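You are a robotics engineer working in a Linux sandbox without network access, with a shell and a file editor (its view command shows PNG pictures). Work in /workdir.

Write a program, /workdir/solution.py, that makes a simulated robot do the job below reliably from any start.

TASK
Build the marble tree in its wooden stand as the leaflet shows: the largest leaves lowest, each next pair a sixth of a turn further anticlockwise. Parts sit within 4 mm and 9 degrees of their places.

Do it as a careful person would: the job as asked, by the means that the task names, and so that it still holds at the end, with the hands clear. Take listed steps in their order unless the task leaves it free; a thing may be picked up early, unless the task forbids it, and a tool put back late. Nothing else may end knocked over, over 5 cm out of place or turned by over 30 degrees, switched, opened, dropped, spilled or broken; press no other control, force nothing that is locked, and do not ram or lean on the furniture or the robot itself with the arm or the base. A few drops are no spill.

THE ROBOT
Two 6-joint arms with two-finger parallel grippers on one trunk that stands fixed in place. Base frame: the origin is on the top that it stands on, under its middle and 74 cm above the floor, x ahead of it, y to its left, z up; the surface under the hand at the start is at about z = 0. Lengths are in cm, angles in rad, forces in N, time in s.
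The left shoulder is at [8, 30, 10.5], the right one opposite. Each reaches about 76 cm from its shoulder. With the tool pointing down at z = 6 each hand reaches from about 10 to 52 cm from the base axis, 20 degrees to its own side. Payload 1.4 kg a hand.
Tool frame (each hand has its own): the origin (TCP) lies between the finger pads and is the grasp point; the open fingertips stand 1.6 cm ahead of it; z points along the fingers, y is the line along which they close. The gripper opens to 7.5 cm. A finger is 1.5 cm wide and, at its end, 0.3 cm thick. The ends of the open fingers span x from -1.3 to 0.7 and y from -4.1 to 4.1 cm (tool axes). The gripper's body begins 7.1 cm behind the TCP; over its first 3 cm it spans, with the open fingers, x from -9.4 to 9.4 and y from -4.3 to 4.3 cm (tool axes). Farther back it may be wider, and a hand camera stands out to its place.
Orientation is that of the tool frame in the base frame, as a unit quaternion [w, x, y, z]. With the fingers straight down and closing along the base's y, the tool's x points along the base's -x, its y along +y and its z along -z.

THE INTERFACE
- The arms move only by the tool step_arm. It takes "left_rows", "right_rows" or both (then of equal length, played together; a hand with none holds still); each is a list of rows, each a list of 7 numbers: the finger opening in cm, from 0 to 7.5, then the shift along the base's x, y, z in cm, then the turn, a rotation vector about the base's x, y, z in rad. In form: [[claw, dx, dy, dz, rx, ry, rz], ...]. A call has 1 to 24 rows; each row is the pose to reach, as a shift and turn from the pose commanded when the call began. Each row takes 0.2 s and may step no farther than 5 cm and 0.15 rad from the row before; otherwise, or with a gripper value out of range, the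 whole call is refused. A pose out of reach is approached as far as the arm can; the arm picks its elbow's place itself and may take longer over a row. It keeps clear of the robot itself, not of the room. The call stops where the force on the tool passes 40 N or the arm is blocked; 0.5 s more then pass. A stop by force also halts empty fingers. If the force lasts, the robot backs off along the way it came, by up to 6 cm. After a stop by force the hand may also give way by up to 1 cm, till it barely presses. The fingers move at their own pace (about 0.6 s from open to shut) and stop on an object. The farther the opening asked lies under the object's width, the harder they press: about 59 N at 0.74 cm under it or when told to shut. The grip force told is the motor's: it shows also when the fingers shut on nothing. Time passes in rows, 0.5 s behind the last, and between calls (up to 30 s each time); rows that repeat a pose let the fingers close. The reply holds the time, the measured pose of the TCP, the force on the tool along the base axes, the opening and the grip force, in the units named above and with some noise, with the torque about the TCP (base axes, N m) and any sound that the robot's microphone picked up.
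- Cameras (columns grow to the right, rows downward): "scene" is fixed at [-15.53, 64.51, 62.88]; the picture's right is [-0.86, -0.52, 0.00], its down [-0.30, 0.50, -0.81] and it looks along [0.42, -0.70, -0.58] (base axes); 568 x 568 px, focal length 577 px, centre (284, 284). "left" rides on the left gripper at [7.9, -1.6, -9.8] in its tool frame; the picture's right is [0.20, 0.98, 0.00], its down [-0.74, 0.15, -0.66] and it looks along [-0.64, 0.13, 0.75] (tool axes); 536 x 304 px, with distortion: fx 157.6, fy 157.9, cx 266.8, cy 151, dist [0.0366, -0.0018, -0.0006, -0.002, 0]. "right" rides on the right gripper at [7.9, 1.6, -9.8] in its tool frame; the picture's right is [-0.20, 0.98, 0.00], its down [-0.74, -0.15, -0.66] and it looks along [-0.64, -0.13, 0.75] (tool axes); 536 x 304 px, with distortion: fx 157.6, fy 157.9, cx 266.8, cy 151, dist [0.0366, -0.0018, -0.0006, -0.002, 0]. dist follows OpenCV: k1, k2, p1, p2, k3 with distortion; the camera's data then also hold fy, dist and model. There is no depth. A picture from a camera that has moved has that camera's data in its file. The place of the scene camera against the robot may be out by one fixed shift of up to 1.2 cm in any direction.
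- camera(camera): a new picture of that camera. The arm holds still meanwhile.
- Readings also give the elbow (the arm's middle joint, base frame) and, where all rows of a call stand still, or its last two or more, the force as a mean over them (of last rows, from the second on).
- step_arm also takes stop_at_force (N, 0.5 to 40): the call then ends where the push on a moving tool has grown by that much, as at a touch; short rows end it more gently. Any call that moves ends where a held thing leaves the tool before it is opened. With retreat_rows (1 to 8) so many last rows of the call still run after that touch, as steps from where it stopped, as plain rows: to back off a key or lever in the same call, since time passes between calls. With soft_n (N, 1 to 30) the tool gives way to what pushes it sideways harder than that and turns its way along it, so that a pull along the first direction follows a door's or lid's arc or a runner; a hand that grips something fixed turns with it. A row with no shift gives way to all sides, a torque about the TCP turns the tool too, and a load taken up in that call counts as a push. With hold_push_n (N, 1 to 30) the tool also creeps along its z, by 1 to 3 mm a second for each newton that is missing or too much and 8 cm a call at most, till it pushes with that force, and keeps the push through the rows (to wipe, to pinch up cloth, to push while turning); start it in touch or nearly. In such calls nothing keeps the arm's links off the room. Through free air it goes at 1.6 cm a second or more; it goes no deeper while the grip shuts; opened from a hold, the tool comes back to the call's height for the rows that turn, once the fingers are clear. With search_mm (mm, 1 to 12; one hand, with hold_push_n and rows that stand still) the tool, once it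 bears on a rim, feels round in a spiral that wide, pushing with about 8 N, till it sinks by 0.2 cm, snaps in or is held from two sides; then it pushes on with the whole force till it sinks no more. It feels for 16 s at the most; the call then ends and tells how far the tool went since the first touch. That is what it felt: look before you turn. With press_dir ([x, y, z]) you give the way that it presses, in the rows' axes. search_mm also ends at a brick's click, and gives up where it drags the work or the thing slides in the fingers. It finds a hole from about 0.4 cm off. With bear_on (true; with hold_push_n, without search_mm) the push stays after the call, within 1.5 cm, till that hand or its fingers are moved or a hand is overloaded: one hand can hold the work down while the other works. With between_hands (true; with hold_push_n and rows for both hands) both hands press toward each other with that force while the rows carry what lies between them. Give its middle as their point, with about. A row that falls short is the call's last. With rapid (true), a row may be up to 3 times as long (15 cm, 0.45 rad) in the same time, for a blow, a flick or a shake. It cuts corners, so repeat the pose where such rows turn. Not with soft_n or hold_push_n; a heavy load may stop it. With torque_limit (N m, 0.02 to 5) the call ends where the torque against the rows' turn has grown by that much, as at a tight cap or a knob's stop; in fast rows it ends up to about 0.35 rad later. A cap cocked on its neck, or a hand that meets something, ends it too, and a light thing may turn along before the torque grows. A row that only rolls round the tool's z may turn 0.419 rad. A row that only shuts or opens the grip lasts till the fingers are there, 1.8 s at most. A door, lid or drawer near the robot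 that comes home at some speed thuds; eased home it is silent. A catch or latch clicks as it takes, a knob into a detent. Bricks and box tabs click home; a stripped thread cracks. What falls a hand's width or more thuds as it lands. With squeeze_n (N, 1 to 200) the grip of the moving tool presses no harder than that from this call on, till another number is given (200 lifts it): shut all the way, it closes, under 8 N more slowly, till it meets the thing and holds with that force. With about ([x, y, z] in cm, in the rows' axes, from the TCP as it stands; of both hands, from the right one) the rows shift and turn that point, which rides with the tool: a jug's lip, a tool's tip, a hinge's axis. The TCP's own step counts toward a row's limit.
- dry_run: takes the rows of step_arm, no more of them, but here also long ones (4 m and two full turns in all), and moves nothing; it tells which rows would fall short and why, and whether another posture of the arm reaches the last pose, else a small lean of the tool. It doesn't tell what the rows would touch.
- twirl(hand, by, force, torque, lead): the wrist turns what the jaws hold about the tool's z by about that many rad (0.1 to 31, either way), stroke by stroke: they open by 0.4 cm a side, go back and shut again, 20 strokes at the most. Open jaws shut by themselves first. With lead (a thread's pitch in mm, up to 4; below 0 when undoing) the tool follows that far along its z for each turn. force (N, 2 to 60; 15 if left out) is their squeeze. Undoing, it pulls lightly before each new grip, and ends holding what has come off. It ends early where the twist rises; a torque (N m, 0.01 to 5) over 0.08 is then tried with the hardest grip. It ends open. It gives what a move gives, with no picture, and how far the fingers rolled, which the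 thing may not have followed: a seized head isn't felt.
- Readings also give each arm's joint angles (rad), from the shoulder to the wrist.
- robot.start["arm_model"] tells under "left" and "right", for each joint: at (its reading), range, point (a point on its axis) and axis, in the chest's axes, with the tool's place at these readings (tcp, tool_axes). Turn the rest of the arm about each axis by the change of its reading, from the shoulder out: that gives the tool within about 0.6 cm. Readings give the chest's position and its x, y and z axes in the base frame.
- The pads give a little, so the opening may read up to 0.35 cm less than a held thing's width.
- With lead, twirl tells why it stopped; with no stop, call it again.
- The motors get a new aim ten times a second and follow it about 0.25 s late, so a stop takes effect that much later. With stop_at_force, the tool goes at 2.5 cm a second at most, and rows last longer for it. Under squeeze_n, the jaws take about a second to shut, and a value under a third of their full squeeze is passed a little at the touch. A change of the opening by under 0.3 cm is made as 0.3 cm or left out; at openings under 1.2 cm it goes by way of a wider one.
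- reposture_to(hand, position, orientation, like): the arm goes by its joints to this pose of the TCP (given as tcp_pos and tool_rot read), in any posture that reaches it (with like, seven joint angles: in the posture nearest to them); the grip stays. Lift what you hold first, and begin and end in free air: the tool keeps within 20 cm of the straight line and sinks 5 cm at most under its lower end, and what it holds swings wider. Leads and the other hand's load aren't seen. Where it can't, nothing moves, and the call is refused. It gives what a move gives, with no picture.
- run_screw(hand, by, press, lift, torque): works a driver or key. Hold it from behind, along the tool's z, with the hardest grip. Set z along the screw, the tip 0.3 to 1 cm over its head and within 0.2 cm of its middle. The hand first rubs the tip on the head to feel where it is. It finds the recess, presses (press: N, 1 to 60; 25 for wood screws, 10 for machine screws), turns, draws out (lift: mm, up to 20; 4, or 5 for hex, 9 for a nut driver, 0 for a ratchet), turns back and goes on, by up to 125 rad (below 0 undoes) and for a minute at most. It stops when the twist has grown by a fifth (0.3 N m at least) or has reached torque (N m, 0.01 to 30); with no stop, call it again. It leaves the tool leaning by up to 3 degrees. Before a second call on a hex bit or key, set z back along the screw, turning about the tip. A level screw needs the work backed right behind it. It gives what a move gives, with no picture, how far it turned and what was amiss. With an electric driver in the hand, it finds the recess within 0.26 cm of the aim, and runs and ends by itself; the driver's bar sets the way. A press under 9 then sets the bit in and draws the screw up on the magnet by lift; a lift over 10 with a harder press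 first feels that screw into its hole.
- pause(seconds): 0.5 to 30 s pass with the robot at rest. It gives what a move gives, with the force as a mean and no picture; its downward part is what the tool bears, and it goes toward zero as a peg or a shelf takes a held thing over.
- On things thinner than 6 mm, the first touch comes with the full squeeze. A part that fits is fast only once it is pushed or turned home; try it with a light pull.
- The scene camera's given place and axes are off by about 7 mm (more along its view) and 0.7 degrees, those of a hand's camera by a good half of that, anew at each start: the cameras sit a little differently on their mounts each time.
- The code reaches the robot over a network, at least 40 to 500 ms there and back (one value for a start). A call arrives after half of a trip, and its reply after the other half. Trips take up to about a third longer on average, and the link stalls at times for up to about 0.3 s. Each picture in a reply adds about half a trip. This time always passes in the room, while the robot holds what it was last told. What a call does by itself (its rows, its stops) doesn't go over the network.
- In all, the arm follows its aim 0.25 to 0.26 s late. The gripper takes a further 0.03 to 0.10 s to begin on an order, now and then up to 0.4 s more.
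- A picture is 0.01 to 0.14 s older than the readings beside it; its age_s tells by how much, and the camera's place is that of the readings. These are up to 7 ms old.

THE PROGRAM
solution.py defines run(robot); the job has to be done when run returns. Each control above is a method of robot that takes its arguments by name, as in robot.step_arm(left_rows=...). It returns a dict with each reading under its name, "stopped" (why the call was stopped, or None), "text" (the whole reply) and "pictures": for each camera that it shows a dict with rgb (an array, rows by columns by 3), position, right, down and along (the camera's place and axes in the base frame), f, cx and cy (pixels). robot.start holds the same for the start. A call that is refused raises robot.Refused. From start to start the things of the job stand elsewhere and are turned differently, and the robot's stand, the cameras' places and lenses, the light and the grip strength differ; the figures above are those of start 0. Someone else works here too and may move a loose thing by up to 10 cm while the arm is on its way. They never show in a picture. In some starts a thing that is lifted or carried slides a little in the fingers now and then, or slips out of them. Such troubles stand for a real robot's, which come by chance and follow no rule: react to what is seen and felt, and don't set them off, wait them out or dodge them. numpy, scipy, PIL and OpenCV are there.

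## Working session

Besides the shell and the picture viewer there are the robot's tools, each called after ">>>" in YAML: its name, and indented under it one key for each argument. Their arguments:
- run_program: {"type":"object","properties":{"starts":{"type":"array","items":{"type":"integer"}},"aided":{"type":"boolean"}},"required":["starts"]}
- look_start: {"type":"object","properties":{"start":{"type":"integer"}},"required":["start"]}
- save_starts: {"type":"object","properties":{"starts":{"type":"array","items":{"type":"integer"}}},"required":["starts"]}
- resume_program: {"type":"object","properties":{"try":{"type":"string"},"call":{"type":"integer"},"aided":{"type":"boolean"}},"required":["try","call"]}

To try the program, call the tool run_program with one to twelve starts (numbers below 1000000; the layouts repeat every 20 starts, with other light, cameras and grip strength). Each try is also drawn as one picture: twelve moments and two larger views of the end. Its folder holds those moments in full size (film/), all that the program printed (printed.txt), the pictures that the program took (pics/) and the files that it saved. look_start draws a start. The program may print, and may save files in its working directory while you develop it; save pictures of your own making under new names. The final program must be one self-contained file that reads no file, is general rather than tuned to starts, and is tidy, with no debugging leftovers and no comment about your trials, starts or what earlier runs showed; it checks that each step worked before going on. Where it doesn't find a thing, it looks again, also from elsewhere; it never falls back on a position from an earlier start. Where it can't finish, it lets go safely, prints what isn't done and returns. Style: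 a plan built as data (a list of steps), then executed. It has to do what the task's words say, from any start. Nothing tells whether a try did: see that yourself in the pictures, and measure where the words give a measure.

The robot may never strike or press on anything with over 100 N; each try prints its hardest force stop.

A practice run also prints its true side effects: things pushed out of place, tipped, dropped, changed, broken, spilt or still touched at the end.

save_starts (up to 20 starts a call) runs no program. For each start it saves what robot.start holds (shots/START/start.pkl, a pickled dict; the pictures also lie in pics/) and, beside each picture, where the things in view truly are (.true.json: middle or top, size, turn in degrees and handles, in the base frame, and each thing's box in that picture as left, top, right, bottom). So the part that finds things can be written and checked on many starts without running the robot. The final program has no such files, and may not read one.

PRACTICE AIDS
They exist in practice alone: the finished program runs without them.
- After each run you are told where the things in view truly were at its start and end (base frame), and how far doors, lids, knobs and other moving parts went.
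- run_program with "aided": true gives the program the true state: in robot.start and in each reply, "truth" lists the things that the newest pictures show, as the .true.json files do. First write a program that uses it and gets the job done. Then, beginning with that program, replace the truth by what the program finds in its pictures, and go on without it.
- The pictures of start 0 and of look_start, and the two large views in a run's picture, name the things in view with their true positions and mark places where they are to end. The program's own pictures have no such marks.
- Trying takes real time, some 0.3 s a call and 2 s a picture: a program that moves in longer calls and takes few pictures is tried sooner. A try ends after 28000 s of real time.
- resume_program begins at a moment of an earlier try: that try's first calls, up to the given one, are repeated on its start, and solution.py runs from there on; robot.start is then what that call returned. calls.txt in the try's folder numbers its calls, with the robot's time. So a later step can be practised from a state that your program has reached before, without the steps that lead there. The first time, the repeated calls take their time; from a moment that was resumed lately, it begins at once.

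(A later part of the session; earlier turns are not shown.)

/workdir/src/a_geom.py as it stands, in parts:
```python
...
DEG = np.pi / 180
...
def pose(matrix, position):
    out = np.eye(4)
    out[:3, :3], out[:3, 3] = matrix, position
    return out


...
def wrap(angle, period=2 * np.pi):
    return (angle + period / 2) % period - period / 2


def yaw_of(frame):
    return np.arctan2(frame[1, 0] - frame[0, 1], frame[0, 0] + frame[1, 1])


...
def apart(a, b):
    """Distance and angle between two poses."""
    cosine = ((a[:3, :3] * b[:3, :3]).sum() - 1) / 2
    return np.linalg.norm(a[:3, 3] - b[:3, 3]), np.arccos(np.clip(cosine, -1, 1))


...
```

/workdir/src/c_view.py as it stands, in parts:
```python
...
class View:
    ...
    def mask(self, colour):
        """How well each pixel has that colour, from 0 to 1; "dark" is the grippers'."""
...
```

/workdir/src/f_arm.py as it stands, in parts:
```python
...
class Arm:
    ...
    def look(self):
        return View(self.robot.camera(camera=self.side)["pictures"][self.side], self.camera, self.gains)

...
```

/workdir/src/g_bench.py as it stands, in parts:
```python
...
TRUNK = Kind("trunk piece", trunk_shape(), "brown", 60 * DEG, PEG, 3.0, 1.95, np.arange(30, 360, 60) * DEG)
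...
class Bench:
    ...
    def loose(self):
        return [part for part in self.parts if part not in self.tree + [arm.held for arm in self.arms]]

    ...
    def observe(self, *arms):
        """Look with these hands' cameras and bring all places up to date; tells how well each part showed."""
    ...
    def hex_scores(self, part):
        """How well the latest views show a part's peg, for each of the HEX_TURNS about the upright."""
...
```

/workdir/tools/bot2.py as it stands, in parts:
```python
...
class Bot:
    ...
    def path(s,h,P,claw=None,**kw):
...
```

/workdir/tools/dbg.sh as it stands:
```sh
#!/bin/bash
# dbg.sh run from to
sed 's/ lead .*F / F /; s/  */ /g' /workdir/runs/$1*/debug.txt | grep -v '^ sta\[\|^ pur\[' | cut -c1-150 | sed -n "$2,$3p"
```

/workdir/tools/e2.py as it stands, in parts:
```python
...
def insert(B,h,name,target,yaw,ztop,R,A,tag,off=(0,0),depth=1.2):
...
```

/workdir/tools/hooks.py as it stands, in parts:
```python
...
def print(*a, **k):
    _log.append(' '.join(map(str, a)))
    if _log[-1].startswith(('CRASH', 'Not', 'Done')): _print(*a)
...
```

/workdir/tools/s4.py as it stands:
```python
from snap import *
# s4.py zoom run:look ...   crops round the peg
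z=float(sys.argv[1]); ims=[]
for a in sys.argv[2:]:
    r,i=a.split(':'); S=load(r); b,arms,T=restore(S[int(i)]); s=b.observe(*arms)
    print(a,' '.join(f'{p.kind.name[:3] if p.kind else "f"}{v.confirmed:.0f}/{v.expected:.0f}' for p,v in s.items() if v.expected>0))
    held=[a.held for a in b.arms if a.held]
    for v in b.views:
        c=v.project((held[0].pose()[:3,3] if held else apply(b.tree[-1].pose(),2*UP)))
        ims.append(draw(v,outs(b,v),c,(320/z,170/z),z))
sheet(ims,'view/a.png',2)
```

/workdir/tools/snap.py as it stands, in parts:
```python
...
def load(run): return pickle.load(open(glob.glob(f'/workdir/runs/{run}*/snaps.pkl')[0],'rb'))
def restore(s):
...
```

>>> run_program:
  starts: [0,1,2,3,4,12]
  aided: true

```text
start 0: the program ran to its end; ended at 727 s after 353 calls; force stops 0; side effects: tree trunk1 is still touched; picture: runs/020_start0/film.png
truly, at the start (base frame, cm): tree stand middle [28.9, -9.1, 1.4], turned -83.0 degrees; trunk piece middle [23.6, -27.4, 2.3], turned -86.0 degrees; purple leaf pair middle [30.8, 14.2, 1.0], turned -88.0 degrees; trunk piece middle [23.5, -33.6, 2.3], turned -105.0 degrees; blue leaf pair middle [22.2, 26.4, 1.0], turned -81.0 degrees; trunk piece middle [23.4, -39.8, 2.3], turned -69.0 degrees; green leaf pair middle [37.5, 28.2, 1.0], turned -90.0 degrees; trunk piece middle [29.8, -27.5, 2.3], turned -82.0 degrees; yellow leaf pair middle [38.7, 13.0, 1.0], turned -79.0 degrees; trunk piece middle [29.7, -33.7, 2.3], turned -97.0 degrees; orange leaf pair middle [23.3, 11.2, 1.0], turned -92.0 degrees; trunk piece middle [29.6, -39.9, 2.3], turned -74.0 degrees; red leaf pair middle [29.6, 29.4, 1.0], turned -77.0 degrees; pink bud middle [35.9, -33.8, 2.5], turned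 -81.0 degrees; marble tree leaflet middle [52.1, -26.2, 13.3], turned -90.0 degrees; trunk tray middle [29.7, -33.7, 0.5], turned -91.0 degrees
truly, at the end (base frame, cm): tree stand middle [28.9, -9.1, 1.4], turned -83.0 degrees; trunk piece middle [28.9, -9.1, 12.6], turned 36.0 degrees; purple leaf pair middle [28.9, -9.1, 3.6], turned -84.0 degrees; trunk piece middle [28.9, -9.1, 3.4], turned 36.0 degrees; blue leaf pair middle [28.9, -9.1, 6.2], turned 156.0 degrees; trunk piece middle [24.8, -37.2, 2.3], turned -75.0 degrees; green leaf pair middle [28.8, -9.1, 8.8], turned -144.0 degrees; trunk piece middle [29.8, -27.5, 2.3], turned -82.0 degrees; yellow leaf pair middle [38.7, 13.0, 1.0], turned -80.0 degrees; trunk piece middle [28.9, -9.1, 6.0], turned -24.0 degrees; orange leaf pair middle [23.4, 11.2, 1.0], turned -93.0 degrees; trunk piece middle [28.9, -9.1, 8.6], turned 36.0 degrees; red leaf pair middle [29.6, 29.4, 1.0], turned -78.0 degrees; leaf tray middle [30.4, 20.3, 0.5], turned -86.0 degrees; trunk tray middle [29.7, -33.7, 0.5], turned -91.0 degrees; marble tree leaflet middle [52.1, -26.2, 13.3], turned -90.0 degrees
Not done: put on trunk piece 4, put on the yellow leaves, put on trunk piece 5, put on the orange leaves, put on trunk piece 6, put on the red leaves, put on the bud, clear the hands

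start 1: the program ran to its end; ended at 611 s after 426 calls; force stops 0; side effects: tree trunk3 is still touched; picture: runs/020_start1/film.png
truly, at the start (base frame, cm): tree stand middle [27.6, -9.1, 1.4], turned -94.0 degrees; trunk piece middle [26.3, -27.4, 2.3], turned -84.0 degrees; purple leaf pair middle [29.7, 13.9, 1.0], turned -95.0 degrees; trunk piece middle [26.4, -33.6, 2.3], turned -103.0 degrees; blue leaf pair middle [22.4, 26.9, 1.0], turned -88.0 degrees; trunk piece middle [26.5, -39.8, 2.3], turned -67.0 degrees; green leaf pair middle [37.8, 27.0, 1.0], turned -97.0 degrees; trunk piece middle [32.5, -27.3, 2.3], turned -80.0 degrees; yellow leaf pair middle [37.3, 11.8, 1.0], turned -86.0 degrees; trunk piece middle [32.6, -33.5, 2.3], turned -95.0 degrees; orange leaf pair middle [21.9, 11.7, 1.0], turned -99.0 degrees; trunk piece middle [32.7, -39.7, 2.3], turned -72.0 degrees; red leaf pair middle [30.2, 29.0, 1.0], turned -84.0 degrees; pink bud middle [38.8, -33.4, 2.5], turned -79.0 degrees; trunk tray middle [32.6, -33.5, 0.5], turned -89.0 degrees; leaf tray middle [29.9, 19.9, 0.5], turned -92.0 degrees
truly, at the end (base frame, cm): tree stand middle [27.6, -9.1, 1.4], turned -94.0 degrees; trunk piece middle [27.6, -9.1, 6.0], turned 26.0 degrees; purple leaf pair middle [27.6, -9.1, 3.6], turned -94.0 degrees; trunk piece middle [27.6, -9.1, 3.4], turned 26.0 degrees; blue leaf pair middle [27.6, -9.1, 6.2], turned 146.0 degrees; trunk piece middle [27.6, -9.0, 13.4], turned 59.0 degrees; green leaf pair middle [37.8, 27.0, 1.0], turned -97.0 degrees; trunk piece middle [32.5, -27.3, 2.3], turned -80.0 degrees; yellow leaf pair middle [37.3, 11.8, 1.0], turned -86.0 degrees; trunk piece middle [32.6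, -33.5, 2.3], turned -95.0 degrees; orange leaf pair middle [21.9, 11.7, 1.0], turned -99.0 degrees; trunk piece middle [32.7, -39.7, 2.3], turned -72.0 degrees; red leaf pair middle [30.2, 29.0, 1.0], turned -84.0 degrees; pink bud middle [38.8, -33.4, 2.5], turned -79.0 degrees; leaf tray middle [29.9, 19.9, 0.5], turned -92.0 degrees; trunk tray middle [32.6, -33.5, 0.5], turned -89.0 degrees
Not done: put on trunk piece 3, put on the green leaves, put on trunk piece 4, put on the yellow leaves, put on trunk piece 5, put on the orange leaves, put on trunk piece 6, put on the red leaves, put on the bud, clear the hands

start 2: the program ran to its end; ended at 130 s after 88 calls; force stops 0; side effects: none; picture: runs/020_start2/film.png
truly, at the start (base frame, cm): tree stand middle [28.0, -7.6, 1.4], turned -95.0 degrees; trunk piece middle [25.9, -25.0, 2.3], turned -95.0 degrees; purple leaf pair middle [30.1, 14.8, 1.0], turned -97.0 degrees; trunk piece middle [24.9, -31.1, 2.3], turned -114.0 degrees; blue leaf pair middle [23.2, 28.1, 1.0], turned -90.0 degrees; trunk piece middle [23.8, -37.2, 2.3], turned -78.0 degrees; green leaf pair middle [38.6, 27.7, 1.0], turned -99.0 degrees; trunk piece middle [32.1, -26.0, 2.3], turned -91.0 degrees; yellow leaf pair middle [37.7, 12.5, 1.0], turned -88.0 degrees; trunk piece middle [31.0, -32.1, 2.3], turned -106.0 degrees; orange leaf pair middle [22.3, 12.9, 1.0], turned -101.0 degrees; trunk piece middle [29.9, -38.2, 2.3], turned -83.0 degrees; red leaf pair middle [31.0, 30.0, 1.0], turned -86.0 degrees; pink bud middle [37.1, -33.2, 2.5], turned -90.0 degrees; trunk tray middle [31.0, -32.1, 0.5], turned -100.0 degrees; leaf tray middle [30.5, 20.9, 0.5], turned -94.0 degrees
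truly, at the end (base frame, cm): tree stand middle [28.0, -7.6, 1.4], turned -95.0 degrees; trunk piece middle [25.9, -25.0, 2.3], turned -95.0 degrees; purple leaf pair middle [30.1, 14.8, 1.0], turned -97.0 degrees; trunk piece middle [24.9, -31.1, 2.3], turned -114.0 degrees; blue leaf pair middle [23.2, 28.1, 1.0], turned -90.0 degrees; trunk piece middle [23.8, -37.2, 2.3], turned -78.0 degrees; green leaf pair middle [38.6, 27.7, 1.0], turned -99.0 degrees; trunk piece middle [32.1, -26.0, 2.3], turned -91.0 degrees; yellow leaf pair middle [37.7, 12.5, 1.0], turned -88.0 degrees; trunk piece middle [31.0, -32.1, 2.3], turned -106.0 degrees; orange leaf pair middle [22.3, 12.9, 1.0], turned -101.0 degrees; trunk piece middle [29.9, -38.2, 2.3], turned -83.0 degrees; red leaf pair middle [31.0, 30.0, 1.0], turned -86.0 degrees; pink bud middle [37.1, -33.2, 2.5], turned -90.0 degrees; trunk tray middle [31.0, -32.1, 0.5], turned -100.0 degrees; leaf tray middle [30.5, 20.9, 0.5], turned -94.0 degrees
Not done: put on trunk piece 1, put on the purple leaves, put on trunk piece 2, put on the blue leaves, put on trunk piece 3, put on the green leaves, put on trunk piece 4, put on the yellow leaves, put on trunk piece 5, put on the orange leaves, put on trunk piece 6, put on the red leaves, put on the bud, clear the hands

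start 3: the program ran to its end; ended at 876 s after 504 calls; force stops 0; side effects: none; picture: runs/020_start3/film.png
truly, at the start (base frame, cm): tree stand middle [29.4, -8.3, 1.4], turned -86.0 degrees; trunk piece middle [25.3, -30.3, 2.3], turned -85.0 degrees; purple leaf pair middle [31.0, 13.9, 1.0], turned -93.0 degrees; trunk piece middle [25.2, -36.5, 2.3], turned -104.0 degrees; blue leaf pair middle [23.3, 26.7, 1.0], turned -86.0 degrees; trunk piece middle [25.2, -42.7, 2.3], turned -68.0 degrees; green leaf pair middle [38.7, 27.3, 1.0], turned -95.0 degrees; trunk piece middle [31.5, -30.4, 2.3], turned -81.0 degrees; yellow leaf pair middle [38.7, 12.1, 1.0], turned -84.0 degrees; trunk piece middle [31.4, -36.6, 2.3], turned -96.0 degrees; orange leaf pair middle [23.3, 11.5, 1.0], turned -97.0 degrees; trunk piece middle [31.4, -42.8, 2.3], turned -73.0 degrees; red leaf pair middle [31.0, 29.1, 1.0], turned -82.0 degrees; pink bud middle [37.6, -36.6, 2.5], turned -80.0 degrees; trunk tray middle [31.4, -36.6, 0.5], turned -90.0 degrees; marble tree leaflet middle [56.4, -23.0, 13.3], turned -99.0 degrees
truly, at the end (base frame, cm): tree stand middle [29.4, -8.3, 1.4], turned -86.0 degrees; purple leaf pair middle [29.4, -8.3, 3.6], turned -84.0 degrees; blue leaf pair middle [29.4, -8.4, 6.2], turned 156.0 degrees; green leaf pair middle [29.4, -8.4, 8.7], turned -144.0 degrees; yellow leaf pair middle [29.4, -8.4, 11.3], turned -84.0 degrees; trunk piece middle [29.4, -8.4, 13.8], turned -24.0 degrees; orange leaf pair middle [29.4, -8.4, 13.9], turned 156.0 degrees; trunk piece middle [29.4, -8.4, 16.4], turned 36.0 degrees; red leaf pair middle [29.4, -8.4, 16.5], turned -145.0 degrees; pink bud middle [29.4,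 -8.4, 19.2], turned -27.0 degrees; trunk tray middle [31.4, -36.6, 0.5], turned -90.0 degrees; leaf tray middle [31.0, 20.0, 0.5], turned -90.0 degrees; shirt basket middle [36.5, -60.5, 4.5], turned 180.0 degrees; yellow t-shirt middle [37.4, -60.8, 3.6], its own corners (two of the hem, then the upper outer ends) [[37.0, -52.9, 0.5], [37.8, -60.1, 0.5], [27.6, -65.7, 0.5], [45.1, -55.3, 0.5]], the middle of its top edge [35.1, -69.2, 0.9], 20% lying open; marble tree leaflet middle [56.4, -23.0, 13.3], turned -99.0 degrees
Done: the marble tree is built.

start 4: the program ran to its end; ended at 857 s after 397 calls; force stops 0; side effects: none; picture: runs/020_start4/film.png
truly, at the start (base frame, cm): tree stand middle [28.8, -7.7, 1.4], turned -179.0 degrees; trunk piece middle [21.5, -30.3, 2.3], turned -74.0 degrees; purple leaf pair middle [30.4, 13.4, 1.0], turned -90.0 degrees; trunk piece middle [22.7, -36.4, 2.3], turned -93.0 degrees; blue leaf pair middle [22.1, 25.8, 1.0], turned -83.0 degrees; trunk piece middle [23.8, -42.5, 2.3], turned -57.0 degrees; green leaf pair middle [37.5, 27.1, 1.0], turned -92.0 degrees; trunk piece middle [27.6, -29.2, 2.3], turned -70.0 degrees; yellow leaf pair middle [38.1, 11.9, 1.0], turned -81.0 degrees; trunk piece middle [28.8, -35.3, 2.3], turned -85.0 degrees; orange leaf pair middle [22.8, 10.6, 1.0], turned -94.0 degrees; trunk piece middle [29.9, -41.4, 2.3], turned -62.0 degrees; red leaf pair middle [29.7, 28.6, 1.0], turned -79.0 degrees; pink bud middle [34.9, -34.1, 2.5], turned -69.0 degrees; marble tree leaflet middle [55.0, -24.8, 13.3], turned -87.0 degrees; trunk tray middle [28.8, -35.3, 0.5], turned -79.0 degrees
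truly, at the end (base frame, cm): tree stand middle [28.8, -7.7, 1.4], turned -179.0 degrees; trunk piece middle [28.9, -7.7, 13.8], turned -8.0 degrees; purple leaf pair middle [28.9, -7.7, 3.6], turned 179.0 degrees; trunk piece middle [28.8, -7.7, 3.4], turned -1.0 degrees; blue leaf pair middle [28.8, -7.7, 6.2], turned -122.0 degrees; trunk piece middle [28.8, -7.7, 6.0], turned -1.0 degrees; green leaf pair middle [28.9, -7.7, 8.7], turned 115.0 degrees; trunk piece middle [28.9, -7.7, 11.2], turned -65.0 degrees; yellow leaf pair middle [28.9, -7.7, 11.3], turned 174.0 degrees; orange leaf pair middle [28.9, -7.7, 13.9], turned -130.0 degrees; trunk piece middle [28.9, -7.7, 16.4], turned -8.0 degrees; red leaf pair middle [28.9, -7.7, 16.5], turned 112.0 degrees; pink bud middle [28.9, -7.7, 19.2], turned -9.0 degrees; trunk tray middle [28.8, -35.3, 0.5], turned -79.0 degrees; leaf tray middle [30.1, 19.5, 0.5], turned -87.0 degrees; marble tree leaflet middle [55.0, -24.8, 13.3], turned -87.0 degrees
Done: the marble tree is built.

start 12: the program ran to its end; ended at 952 s after 560 calls; force stops 0; side effects: tree yellow is still touched; picture: runs/020_start12/film.png
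truly, at the start (base frame, cm): tree stand middle [32.0, -9.6, 1.4], turned -179.0 degrees; trunk piece middle [27.2, -30.0, 2.3], turned -88.0 degrees; purple leaf pair middle [29.4, 13.5, 1.0], turned -101.0 degrees; trunk piece middle [26.8, -36.1, 2.3], turned -107.0 degrees; blue leaf pair middle [23.6, 27.3, 1.0], turned -94.0 degrees; trunk piece middle [26.5, -42.3, 2.3], turned -71.0 degrees; green leaf pair middle [38.9, 25.6, 1.0], turned -103.0 degrees; trunk piece middle [33.3, -30.3, 2.3], turned -84.0 degrees; yellow leaf pair middle [36.7, 10.6, 1.0], turned -92.0 degrees; trunk piece middle [33.0, -36.5, 2.3], turned -99.0 degrees; orange leaf pair middle [21.4, 12.2, 1.0], turned -105.0 degrees; trunk piece middle [32.7, -42.7, 2.3], turned -76.0 degrees; red leaf pair middle [31.6, 28.5, 1.0], turned -90.0 degrees; pink bud middle [39.2, -36.8, 2.5], turned -83.0 degrees; trunk tray middle [33.0, -36.5, 0.5], turned -93.0 degrees; marble tree leaflet middle [57.3, -23.9, 13.3], turned -92.0 degrees
truly, at the end (base frame, cm): tree stand middle [32.0, -9.6, 1.4], turned -179.0 degrees; trunk piece middle [32.0, -9.6, 3.4], turned 1.0 degrees; purple leaf pair middle [32.0, -9.6, 3.6], turned -180.0 degrees; trunk piece middle [32.0, -9.6, 6.0], turned -60.0 degrees; blue leaf pair middle [32.0, -9.6, 6.2], turned -119.0 degrees; trunk piece middle [32.0, -9.6, 8.6], turned 1.0 degrees; green leaf pair middle [32.0, -9.6, 8.8], turned 121.0 degrees; trunk piece middle [32.0, -9.6, 11.2], turned -59.0 degrees; yellow leaf pair middle [32.4, -10.1, 16.8], turned -176.0 degrees; trunk piece middle [33.0, -36.5, 2.3], turned -99.0 degrees; orange leaf pair middle [21.4, 12.2, 1.0], turned -105.0 degrees; trunk piece middle [32.7, -42.7, 2.3], turned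 -76.0 degrees; red leaf pair middle [31.6, 28.5, 1.0], turned -90.0 degrees; pink bud middle [39.2, -36.8, 2.5], turned -83.0 degrees; marble tree leaflet middle [57.3, -23.9, 13.3], turned -92.0 degrees; trunk tray middle [33.0, -36.5, 0.5], turned -93.0 degrees
Not done: put on the yellow leaves, put on trunk piece 5, put on the orange leaves, put on trunk piece 6, put on the red leaves, put on the bud, clear the hands
```

```bash
cd /workdir && for k in 0 1 2 12; do echo "--- $k"; grep -n "==\|Trouble\|STOP\|SHORT\|Trying" runs/020_start$k/debug.txt | cut -c1-130; done
```

```text
--- 0
1:== find the parts call0 t=None real=0
22:== measure the stand call29 t=53.4 real=62
29:== put on trunk piece 1 call35 t=63.1 real=74
55:Trouble: the tree does not show where it was.
69:== put on the purple leaves call82 t=155.6 real=206
89:== put on trunk piece 2 call107 t=201.0 real=269
110:== put on the blue leaves call133 t=253.0 real=344
130:Trouble: the tree does not show where it was.
149:Trouble: the tree does not show where it was.
162:== put on trunk piece 3 call195 t=392.1 real=544
166:Trouble: the trunk piece is not where it was seen.
183:Trouble: the trunk piece does not show in the fingers.
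195:== put on the green leaves call233 t=469.1 real=672
216:Trouble: the tree does not show where it was.
228:== put on trunk piece 4 call274 t=557.8 real=805
240:Trouble: the trunk piece does not show in the fingers.
248:Trouble: the trunk piece does not show in the fingers.
252:Trouble: the trunk piece does not show in the fingers.
261:Trouble: the trunk piece does not show in the fingers.
265:Trouble: the trunk piece does not show in the fingers.
275:Trouble: the trunk piece does not show in the fingers.
276:Trouble: there is no viewpoint.
285:Trouble: the trunk piece does not show in the fingers.
--- 1
1:== find the parts call0 t=None real=0
8:== measure the stand call8 t=11.9 real=17
15:== put on trunk piece 1 call14 t=18.9 real=28
36:== put on the purple leaves call39 t=56.0 real=78
58:== put on trunk piece 2 call65 t=92.8 real=131
78:== put on the blue leaves call90 t=132.2 real=188
101:== put on trunk piece 3 call117 t=175.4 real=251
146:Trouble: the trunk piece does not go onto the peg.
183:Trouble: the trunk piece does not go onto the peg.
223:Trouble: the trunk piece does not go onto the peg.
263:Trouble: the trunk piece does not go onto the peg.
300:Trouble: the trunk piece does not go onto the peg.
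338:Trouble: the trunk piece does not go onto the peg.
373:Trouble: the trunk piece does not go onto the peg.
410:Trouble: the trunk piece does not go onto the peg.
--- 2
1:== find the parts call0 t=None real=0
26:== measure the stand call34 t=53.5 real=66
33:== put on trunk piece 1 call40 t=60.2 real=76
40:Trouble: the trunk piece is not where it was seen.
44:Trouble: the trunk piece is not where it was seen.
48:Trouble: the trunk piece is not where it was seen.
72:Trouble: the trunk piece is not where it was seen.
76:Trouble: the trunk piece is not where it was seen.
80:Trouble: the trunk piece is not where it was seen.
84:Trouble: the trunk piece is not where it was seen.
88:Trouble: the trunk piece is not where it was seen.
--- 12
1:== find the parts call0 t=None real=0
8:== measure the stand call8 t=12.2 real=16
15:== put on trunk piece 1 call14 t=19.9 real=27
37:== put on the purple leaves call40 t=59.4 real=84
49:Trouble: the purple leaf pair does not show in the fingers.
62:== put on trunk piece 2 call73 t=116.8 real=171
93:== put on the blue leaves call107 t=170.9 real=251
154:Trouble: the blue leaf pair does not go onto the peg.
174:== put on trunk piece 3 call190 t=298.7 real=448
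193:Trouble: the tree does not show where it was.
204:Trouble: the tree does not show where it was.
239:Trouble: the tree does not show where it was.
260:== put on the green leaves call285 t=455.7 real=727
299:== put on trunk piece 4 call326 t=520.6 real=822
327:Trouble: the trunk piece does not show in the fingers.
345:Trouble: the tree does not show where it was.
373:== put on the yellow leaves call406 t=651.7 real=1021
391:Trouble: there is no viewpoint.
400:Trouble: there is no viewpoint.
409:Trouble: there is no viewpoint.
418:Trouble: there is no viewpoint.
427:Trouble: there is no viewpoint.
436:Trouble: there is no viewpoint.
445:Trouble: there is no viewpoint.
454:Trouble: there is no viewpoint.
```

```bash
cd /workdir && tools/dbg.sh 020_start2 1 44 | cut -c1-170; python3 tools/snap.py 020_start2 0 1 2 15 16
```

```text
== find the parts call0 t=None real=0
 look#0 call3 l sta0.72 pur0.99 blu0.97 gre0.96 yel0.99 ora0.98 red0.95
 look#1 call6 r sta0.51 bud0.98 tru0.61 tru0.57 tru?0.12
 look#2 call8 r sta0.21 ora0.95 bud0.21 tru0.09 tru0.71 tru0.70 tru?0.17
 look#3 call11 l sta0.76 pur0.97 gre0.96 yel0.98 ora0.92 red0.87 tru?0.16
 look#4 call13 l sta0.76 pur0.94 gre0.94 yel0.99 tru?0.30
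 look#5 call16 r sta0.83 bud0.93 tru0.19 tru?0.13 tru?0.17
 look#6 call19 l pur0.97 blu0.92 gre0.97 yel1.00 red0.98
 look#7 call22 r bud0.93 tru0.19 tru?0.00 tru?0.34
 look#8 call25 l pur1.00 blu0.98 gre0.98 yel0.96 ora1.00 red0.97 tru0.52 tru?0.21
 look#9 call28 r sta0.67 tru0.58 tru0.82 tru0.00 tru0.63 tru?0.09
 look#10 call31 l sta0.84 pur0.90 yel0.97
 look#11 call34 r sta0.98 pur0.98 yel0.81 ora0.92 tru0.00 tru0.52
== measure the stand call34 t=53.5 real=66
 look#12 call36 r sta0.80 pur0.99 yel0.92 ora0.88 tru0.00 tru0.23 tru?0.05
 look#13 call38 r sta0.92 pur0.94 blu0.90 yel0.86 ora0.88 tru0.02 tru0.10
 look#14 call40 r sta0.88 pur0.88 yel0.71 ora0.71 tru0.00 tru0.12
== put on trunk piece 1 call40 t=60.2 real=76
 move right cost 0.40 at [ 25.48 -30.93 0.39] tilt 25 heading -30 to [28.34 -7.38 1.63]
 look#15 call42 r bud0.85 tru0.71 tru0.44 tru0.53 tru?0.13
 ABS [ 0.55 0.04 -0.06 -13.84 0.06 0. ]
 settle call44 miss [ 0.06 -0.04 -0.04] [-0.17 -0.55 -0.23] F [0.7, -0.1, 0.0] w 2.96
 look#16 call45 r bud0.53 tru0.44 tru0.41 tru?0.05 tru?0.33
Trouble: the trunk piece is not where it was seen.
 move right cost 1.04 at [ 24.42 -37.1 0.41] tilt 16 heading -30 to [28.36 -7.41 1.63]
 look#17 call47 r bud0.96 tru?0.09 tru?0.07 tru?0.37 tru?0.04
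Trouble: the trunk piece is not where it was seen.
 move left cost 0.29 at [21.79 9.52 0.4 ] tilt 25 heading -30 to [28.36 -7.41 1.63]
 look#18 call50 l sta0.74 pur0.96 blu0.80 gre0.95 yel0.92 ora0.92 red0.94 tru?0.11 tru?0.15
Trouble: the trunk piece is not where it was seen.
 look#19 call52 l pur0.98 blu0.96 gre0.95 yel0.99 ora0.95 red0.96 tru0.53 tru?0.09
 look#20 call55 r sta0.71 bud0.91 tru0.00 tru?0.06 tru?0.31 tru?0.32 tru?0.29
 look#21 call57 r sta0.70 ora1.00 bud0.88 tru0.00 tru0.62 tru0.68 tru?0.41 tru?0.07
 look#22 call60 l sta0.74 pur0.99 gre0.96 yel0.98 ora0.94 red0.87 tru0.10 tru?0.19
 look#23 call62 l sta0.82 pur0.97 gre0.96 yel0.99 red1.00 tru?0.22
 look#24 call65 r sta0.82 bud0.99 tru0.37 tru?0.09
 look#25 call68 l pur0.99 blu0.93 gre0.97 yel0.99 red0.98
 look#26 call71 r bud0.94 tru0.17 tru0.27 tru?0.15 tru?0.31
 look#27 call74 l pur0.99 blu0.98 gre0.98 yel0.95 ora0.99 red0.97 tru0.49 tru?0.11
 look#28 call77 r sta0.64 tru0.47 tru0.75 tru0.00 tru0.56 tru0.52 tru0.54
 ABS [ 0.65 0.12 -0.05 -13.6 0.04 0. ]
 move right cost 0.41 at [ 25.49 -30.98 0.4 ] tilt 25 heading -30 to [28.41 -7.43 1.63]
 look#29 call79 r sta0.77 bud0.85 tru0.55 tru0.29 tru0.35 tru0.48
Trouble: the trunk piece is not where it was seen.
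1 sta71/138 f87/91 f70/87 bud61/62 tru45/74 tru38/66 tru9/71
2 sta33/152 ora79/83 bud28/134 tru11/127 f83/91 f79/87 tru74/105 tru64/92 tru13/78
15 sta19/23 bud43/50 tru46/64 tru45/101 tru44/83 f84/84 f84/84 tru17/127
16 bud41/77 tru50/113 tru69/169 tru4/84 f80/84 f84/84 tru30/90
```

View /workdir/view/a.png

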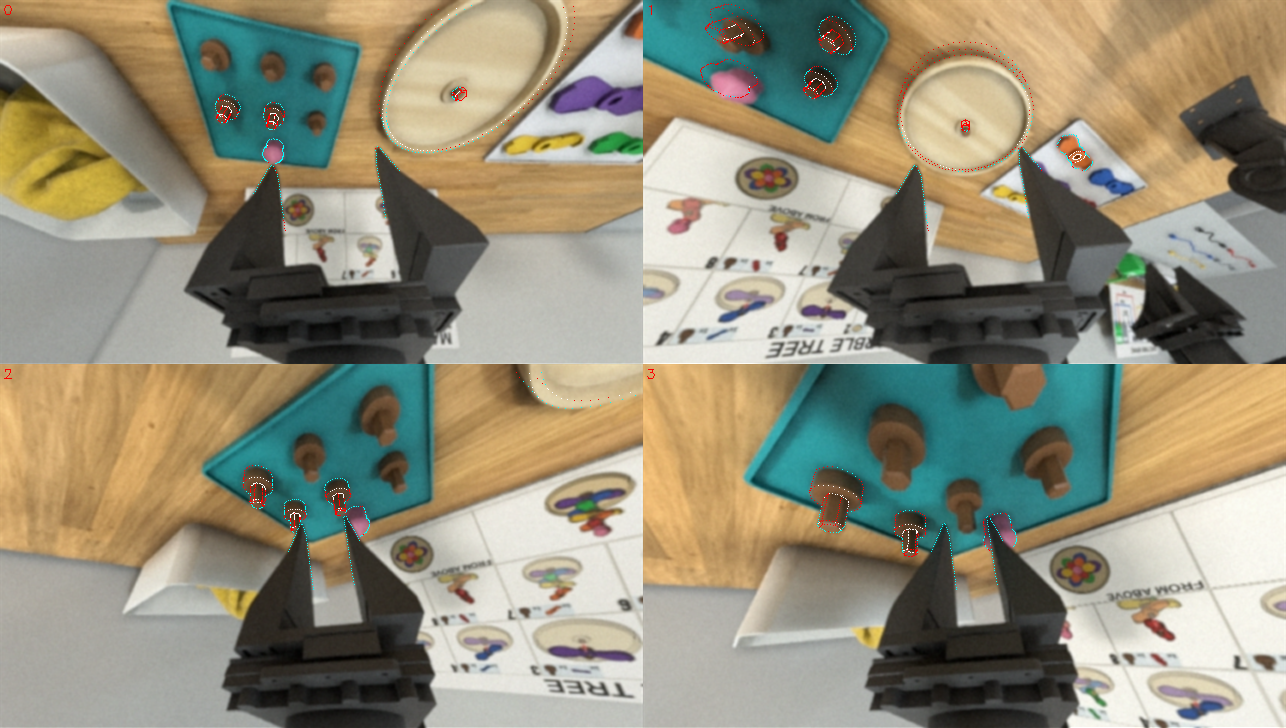

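```bash
cd /workdir && cat tools/c1.py | head -40; python3 - <<'E'
import sys; sys.path.insert(0,'tools')
from snap import *
S=load('020_start2'); ims=[]
for i in (1,16):
    b,arms,T=restore(S[i]); v=arms[0].look(); print(arms[0].gains)
    ims.append(np.hstack([np.clip(v.image[:200,:,::-1],0,255).astype(np.uint8),np.dstack([v.mask('brown')[:200]*255]*3).astype(np.uint8)]))
    for p in ([(178,45),(228,55),(300,100),(330,20)] if i==1 else [(210,55),(337,72),(265,112),(60,50)]): 
        c=v.image[p[1],p[0]]; print(c,np.log((c+8)/(c[1]+8)))
cv2.imwrite('view/a.png',np.vstack(ims))
E
```

```text
from snap import *
import collections
D=collections.defaultdict(list); rng=np.random.default_rng(0)
def rays(v):
    g=np.stack(np.meshgrid(np.arange(536),np.arange(304)),-1).reshape(-1,1,2).astype(np.float32)
    K=np.array([[v.focal[0],0,v.centre[0]],[0,v.focal[1],v.centre[1]],[0,0,1]])
    u=cv2.undistortPoints(g,K,v.distortion)[:,0]; return np.c_[u,np.ones(len(u))]
def region(v,R,p):
    eye=v.camera.pose()[:3,3]; px=v.project(apply(p.pose(),p.shape.points)); m=np.zeros((304,536),bool)
    x0,y0=np.clip(px.min(0)-3,0,[535,303]).astype(int); x1,y1=np.clip(px.max(0)+3,0,[535,303]).astype(int)
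    if p.colour=='dark': x0,y0,x1,y1=100,60,436,303
    if x1-x0<3 or y1-y0<3: return m
    P=apply(inv(p.pose())@v.camera.pose(),R.reshape(304,536,3)[y0:y1,x0:x1].reshape(-1,3)*60)
    m[y0:y1,x0:x1]=p.shape.hides(apply(inv(p.pose()),eye),P).reshape(y1-y0,-1); return m
k3=np.ones((3,3),np.uint8)
for run in ('015','019_start0','019_start4','019_start8','018_start12'):
    S=load(run)
    for s in S[:45:1 if len(S)<12 else 2]:
        b,arms,T=restore(s); b.observe(*arms)
        for v in b.views:
            R=rays(v); O=[o for o in outs(b,v) if len(o)]; M={o.part:region(v,R,o.part) for o in O}; allm=sum(m.astype(int) for m in M.values())
            for o in O:
                a=o.agreement()
                if a[1]<40 or a[0]<(.55 if o.part.colour!='wood' else .6)*a[1]: continue
                if o.part.colour=='wood':
                    px=v.project(apply(o.part.pose(),np.c_[ring(9.3,64),np.full(64,2.45)])); m=np.zeros((304,536),np.uint8); cv2.fillPoly(m,[px.astype(np.int32)],1)
                    m=cv2.erode(((m>0)&(allm==0)).astype(np.uint8),k3,iterations=4); x=v.image[m>0]
                    if len(x): D['wood'].append(x[rng.integers(0,len(x),300)])
                m=cv2.erode((M[o.part]&(allm==1)).astype(np.uint8),k3); x=v.image[(m>0)&(cv2.erode(m,k3,iterations=3)==0)]
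                if len(x): D['peg' if o.part.colour=='wood' else o.part.colour].append(x[rng.integers(0,len(x),100)])
            x=v.image[:200][allm[:200]==0]; D['other'].append(x[rng.integers(0,len(x),500)])
pickle.dump({k:np.vstack(v) for k,v in D.items()},open('view/colours.pkl','wb'))
[0.99 1.   1.05]
[102.06  74.03  47.51] [ 0.29  0.   -0.39]
[72.84 52.42 32.99] [ 0.29  0.   -0.39]
[171.33 135.13  81.53] [ 0.23  0.   -0.47]
[197.09 161.78 114.85] [ 0.19  0.   -0.32]
[0.99 1.   1.05]
[100.56  72.16  47.08] [ 0.3   0.   -0.38]
[110.23  79.38  53.84] [ 0.3   0.   -0.35]
[103.8   74.7   49.29] [ 0.3   0.   -0.37]
[209.62 168.77 106.43] [ 0.21  0.   -0.43]
```

View /workdir/view/a.png

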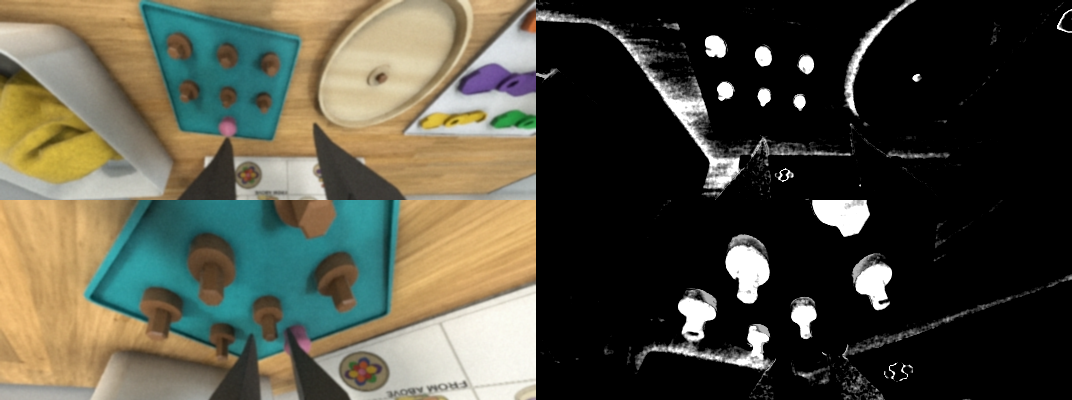

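```bash
cd /workdir && tools/dbg.sh 020_start1 101 128 | cut -c1-170;  tools/dbg.sh 020_start0 228 252 | cut -c1-170 | grep -v settle
```

```text
 ABS [ 0.83 -0.71 -0.07 -2.76 0.16 0. ]
 settle call123 miss [ 0.07 0.05 -0.01] [-0.13 -0.45 0.01] F [-0.1, 0.0, 0.7] w 3.0
 grasp call124 miss [0.01 0.01 0.02] [-0.24 -0.42 -0.01] F [0.2, 0.9, 1.0] w 3.0
 settle call130 miss [-0.1 -0.02 -0.11] [-0.06 -0.15 -0.26] F [0.3, -0.4, -0.1] w 1.24
 look#28 call132 lr sta0.77 pur0.76 blu0.88 yel0.98 ora0.94 tru0.88 tru0.64 tru0.60 |60/75 203/263 70/74 291/331
 REL [ 0.02 0.06 0.07 28.03] lean [0.34 1. ] host [1.03 0.22 0. ]
 settle call133 miss [-0.09 -0.01 0.12] [-0.4 -0.14 -0.2 ] F [0.6, -0.2, 0.5] w 1.24
 settle call134 miss [-0.05 0.03 0.02] [-0.4 -0.14 -0.2 ] F [0.1, -0.6, 1.2] w 1.24
 settle call135 miss [-0.01 -0.03 0.02] [-0.39 -0.14 -0.2 ] F [-0.2, -0.6, 0.3] w 1.24
 look#29 call137 lr sta0.68 pur0.75 blu0.90 yel0.96 ora0.94 tru0.89 tru0.46 tru0.55 |67/79 203/256 70/74 288/322
 REL [ 0.03 0.1 0.06 27.76] lean [0.43 0. ] host [1.02 0.24 0. ]
 line_up call137 miss [ 0.02 -0.03 0.01] [-0.28 -0.23 -0.26] F [-0.2, -0.6, 0.3] w 1.24
 go call138 miss [0.22 0.05 1.01] [ 0.08 -1.37 -0.15] F [-2.6, -1.3, 9.5] w 1.24
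 go call139 miss [0.19 0.1 0.98] [ 0.44 -1.64 -0.45] F [-3.2, -2.4, 8.2] w 1.24
 go call140 miss [0.25 0.13 0.98] [ 0.04 -1.66 -0.81] F [-3.3, -1.5, 9.5] w 1.24
 put_on call140 miss [0.25 0.13 0.98] [ 0.04 -1.66 -0.81] F [-3.3, -1.5, 9.5] w 1.24
 settle call142 miss [-0.01 0.01 -0.04] [-0.15 -0.26 -0.3 ] F [-0.4, 0.8, 1.2] w 1.24
 look#30 call144 lr sta0.72 pur0.76 blu0.89 yel0.94 ora0.90 tru0.85 tru0.68 tru0.57 |64/80 200/260 68/74 296/333
 REL [-0.08 0.05 0.08 28.03] lean [1.31 0. ] host [0.85 0.21 0. ]
 settle call145 miss [-0.03 0.04 0.04] [-0.25 -0.15 -0.06] F [-1.4, -0.1, 0.5] w 1.24
 look#31 call147 lr sta0.76 pur0.76 blu0.89 yel0.82 ora0.91 tru0.86 tru0.68 tru0.47 |65/80 199/250 69/74 276/318
 REL [-0.06 0.12 0. 27.93] lean [0.3 2. ] host [0.87 0.24 0. ]
 line_up call147 miss [-0.04 0.05 0.05] [-0.17 -0.2 -0.08] F [-1.4, -0.1, 0.5] w 1.24
 go call148 miss [0.25 0.05 0.99] [-0.07 -1.41 -0.03] F [-0.9, -1.4, 6.8] w 1.24
 go call149 miss [0.23 0.09 0.98] [ 0.29 -1.53 -0.75] F [-1.8, -1.3, 8.1] w 1.24
 go call150 miss [0.3 0.08 0.98] [ 0.05 -1.72 -0.91] F [-2.3, -1.5, 11.6] w 1.24
 put_on call150 miss [0.3 0.08 0.98] [ 0.05 -1.72 -0.91] F [-2.3, -1.5, 11.6] w 1.24
 settle call152 miss [ 0.12 -0.05 0.01] [-0.32 -0.29 -0.23] F [-0.5, 0.1, 0.6] w 1.24
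 look#59 call297 lr sta0.71 pur0.75 blu0.78 gre0.88 ora0.94 tru0.41 tru0.60 tru0.55 |37/55 186/260 38/75 239/271
 REL [0.06 0.02 0.02 0.7 ] lean [1.19 2. ] host [1.01 0.3 0. ]
 look#60 call301 lr sta0.77 pur0.71 blu0.75 gre0.87 ora0.91 tru0.41 tru0.51 tru0.55 |35/57 183/253 31/72 228/256
 REL [ 0.04 -0.03 0.06 0.72] lean [0.22 3. ] host [1.04 0.33 0. ]
Trouble: the trunk piece does not show in the fingers.
 look#61 call308 lr sta0.67 pur0.63 blu0.76 gre0.94 yel0.84 ora0.93 red0.84 tru0.62 tru0.62 |65/81 331/376 31/77 240/265
 REL [ 0.04 -0.13 0.06 0.84] lean [1.08 3. ] host [1. 0.36 0. ]
Trouble: the trunk piece does not show in the fingers.
 look#62 call315 lr sta0.74 pur0.72 blu0.65 gre0.95 yel0.96 ora0.92 tru0.40 tru0.52 tru0.60 tru?0.13 |61/82 305/364 41/77 235/261
 REL [-0. -0.03 0.1 -0.06] lean [0.34 3. ] host [1. 0.4 0. ]
 look#63 call320 lr sta0.76 pur0.71 blu0.68 gre0.96 yel0.96 ora0.87 tru0.48 tru0.52 tru0.46 |40/69 314/347 29/74 224/250
 REL [ 0.08 -0. 0.06 -0.12] lean [0.32 3. ] host [0.98 0.43 0. ]
Trouble: the trunk piece does not show in the fingers.
 look#64 call327 lr sta0.54 pur0.71 blu0.76 gre0.95 yel0.94 ora0.90 red0.77 tru0.56 tru0.57 tru?0.14 |65/93 309/354 35/80 238/267
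 REL [-0.03 -0.03 0.04 -0.04] lean [0.78 3. ] host [0.93 0.44 0. ]
Trouble: the trunk piece does not show in the fingers.
```

```bash
cd /workdir && tools/dbg.sh 020_start1 95 101 | cut -c1-170; python3 tools/s4.py 4 020_start0:60 020_start0:63; python3 - <<'E'
import sys; sys.path.insert(0,'tools')
from snap import *
S=load('020_start1')
for i in (26,27):
    b,arms,T=restore(S[i]); b.observe(*arms); p=min((p for p in b.loose() if p.kind is TRUNK),key=lambda p:apart(p.pose(),arms[0].hand.pose())[0])
    t=min((t for t in T if 'trunk p' in t['name']),key=lambda t:np.linalg.norm(t['centre']-p.pose()[:3,3]))
    print(wrap(t['yaw'],60),wrap(yaw_of(p.pose())/DEG,60),b.hex_scores(p).round().astype(int))
E
```

```text
== put on trunk piece 3 call117 t=175.4 real=251
 move right cost 0.37 at [ 27.36 -40.52 0.38] tilt 25 heading -30 to [28.32 -9.55 7.02]
 look#26 call120 r bud0.89 tru0.60 tru0.75 tru0.83 tru0.61
 ABS [ 0.85 -0.72 -0.07 2.72 0.18 0. ]
 settle call121 miss [ 0.03 0.04 -0.12] [-0.31 -0.23 -0.11] F [-0.3, 0.6, 0.1] w 3.0
 look#27 call122 r bud0.89 tru0.73 tru0.73 tru0.60 tru0.44
 ABS [ 0.83 -0.71 -0.07 -2.76 0.16 0. ]
020_start0:60 sta57/74 pur164/231 blu243/325 gre381/437 ora58/63 tru30/74 tru12/21 tru66/129 tru38/69 f88/115 f44/44 f62/75 f89/97
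020_start0:63 sta65/86 pur196/277 blu279/411 gre504/525 yel245/254 ora72/82 tru36/76 tru15/29 tru67/144 tru0/16 f88/88 f49/49 f71/87 f95/104
-24.0 -12.06300509641147 [2 3 3 3 4 4 5 5 6 6 6 6 6 6 6 6 6 6 5 5 5 4 3 3 2 2 2 2 2 2]
-24.0 -12.090815958033367 [-3 -3 -3 -3 -2 -2 -2 -2 -1 -1 -1 -1 -1 -1 -1 -1 -1 -1 -1 -2 -3 -3 -3 -3 -4 -4 -4 -4 -4 -3]
```

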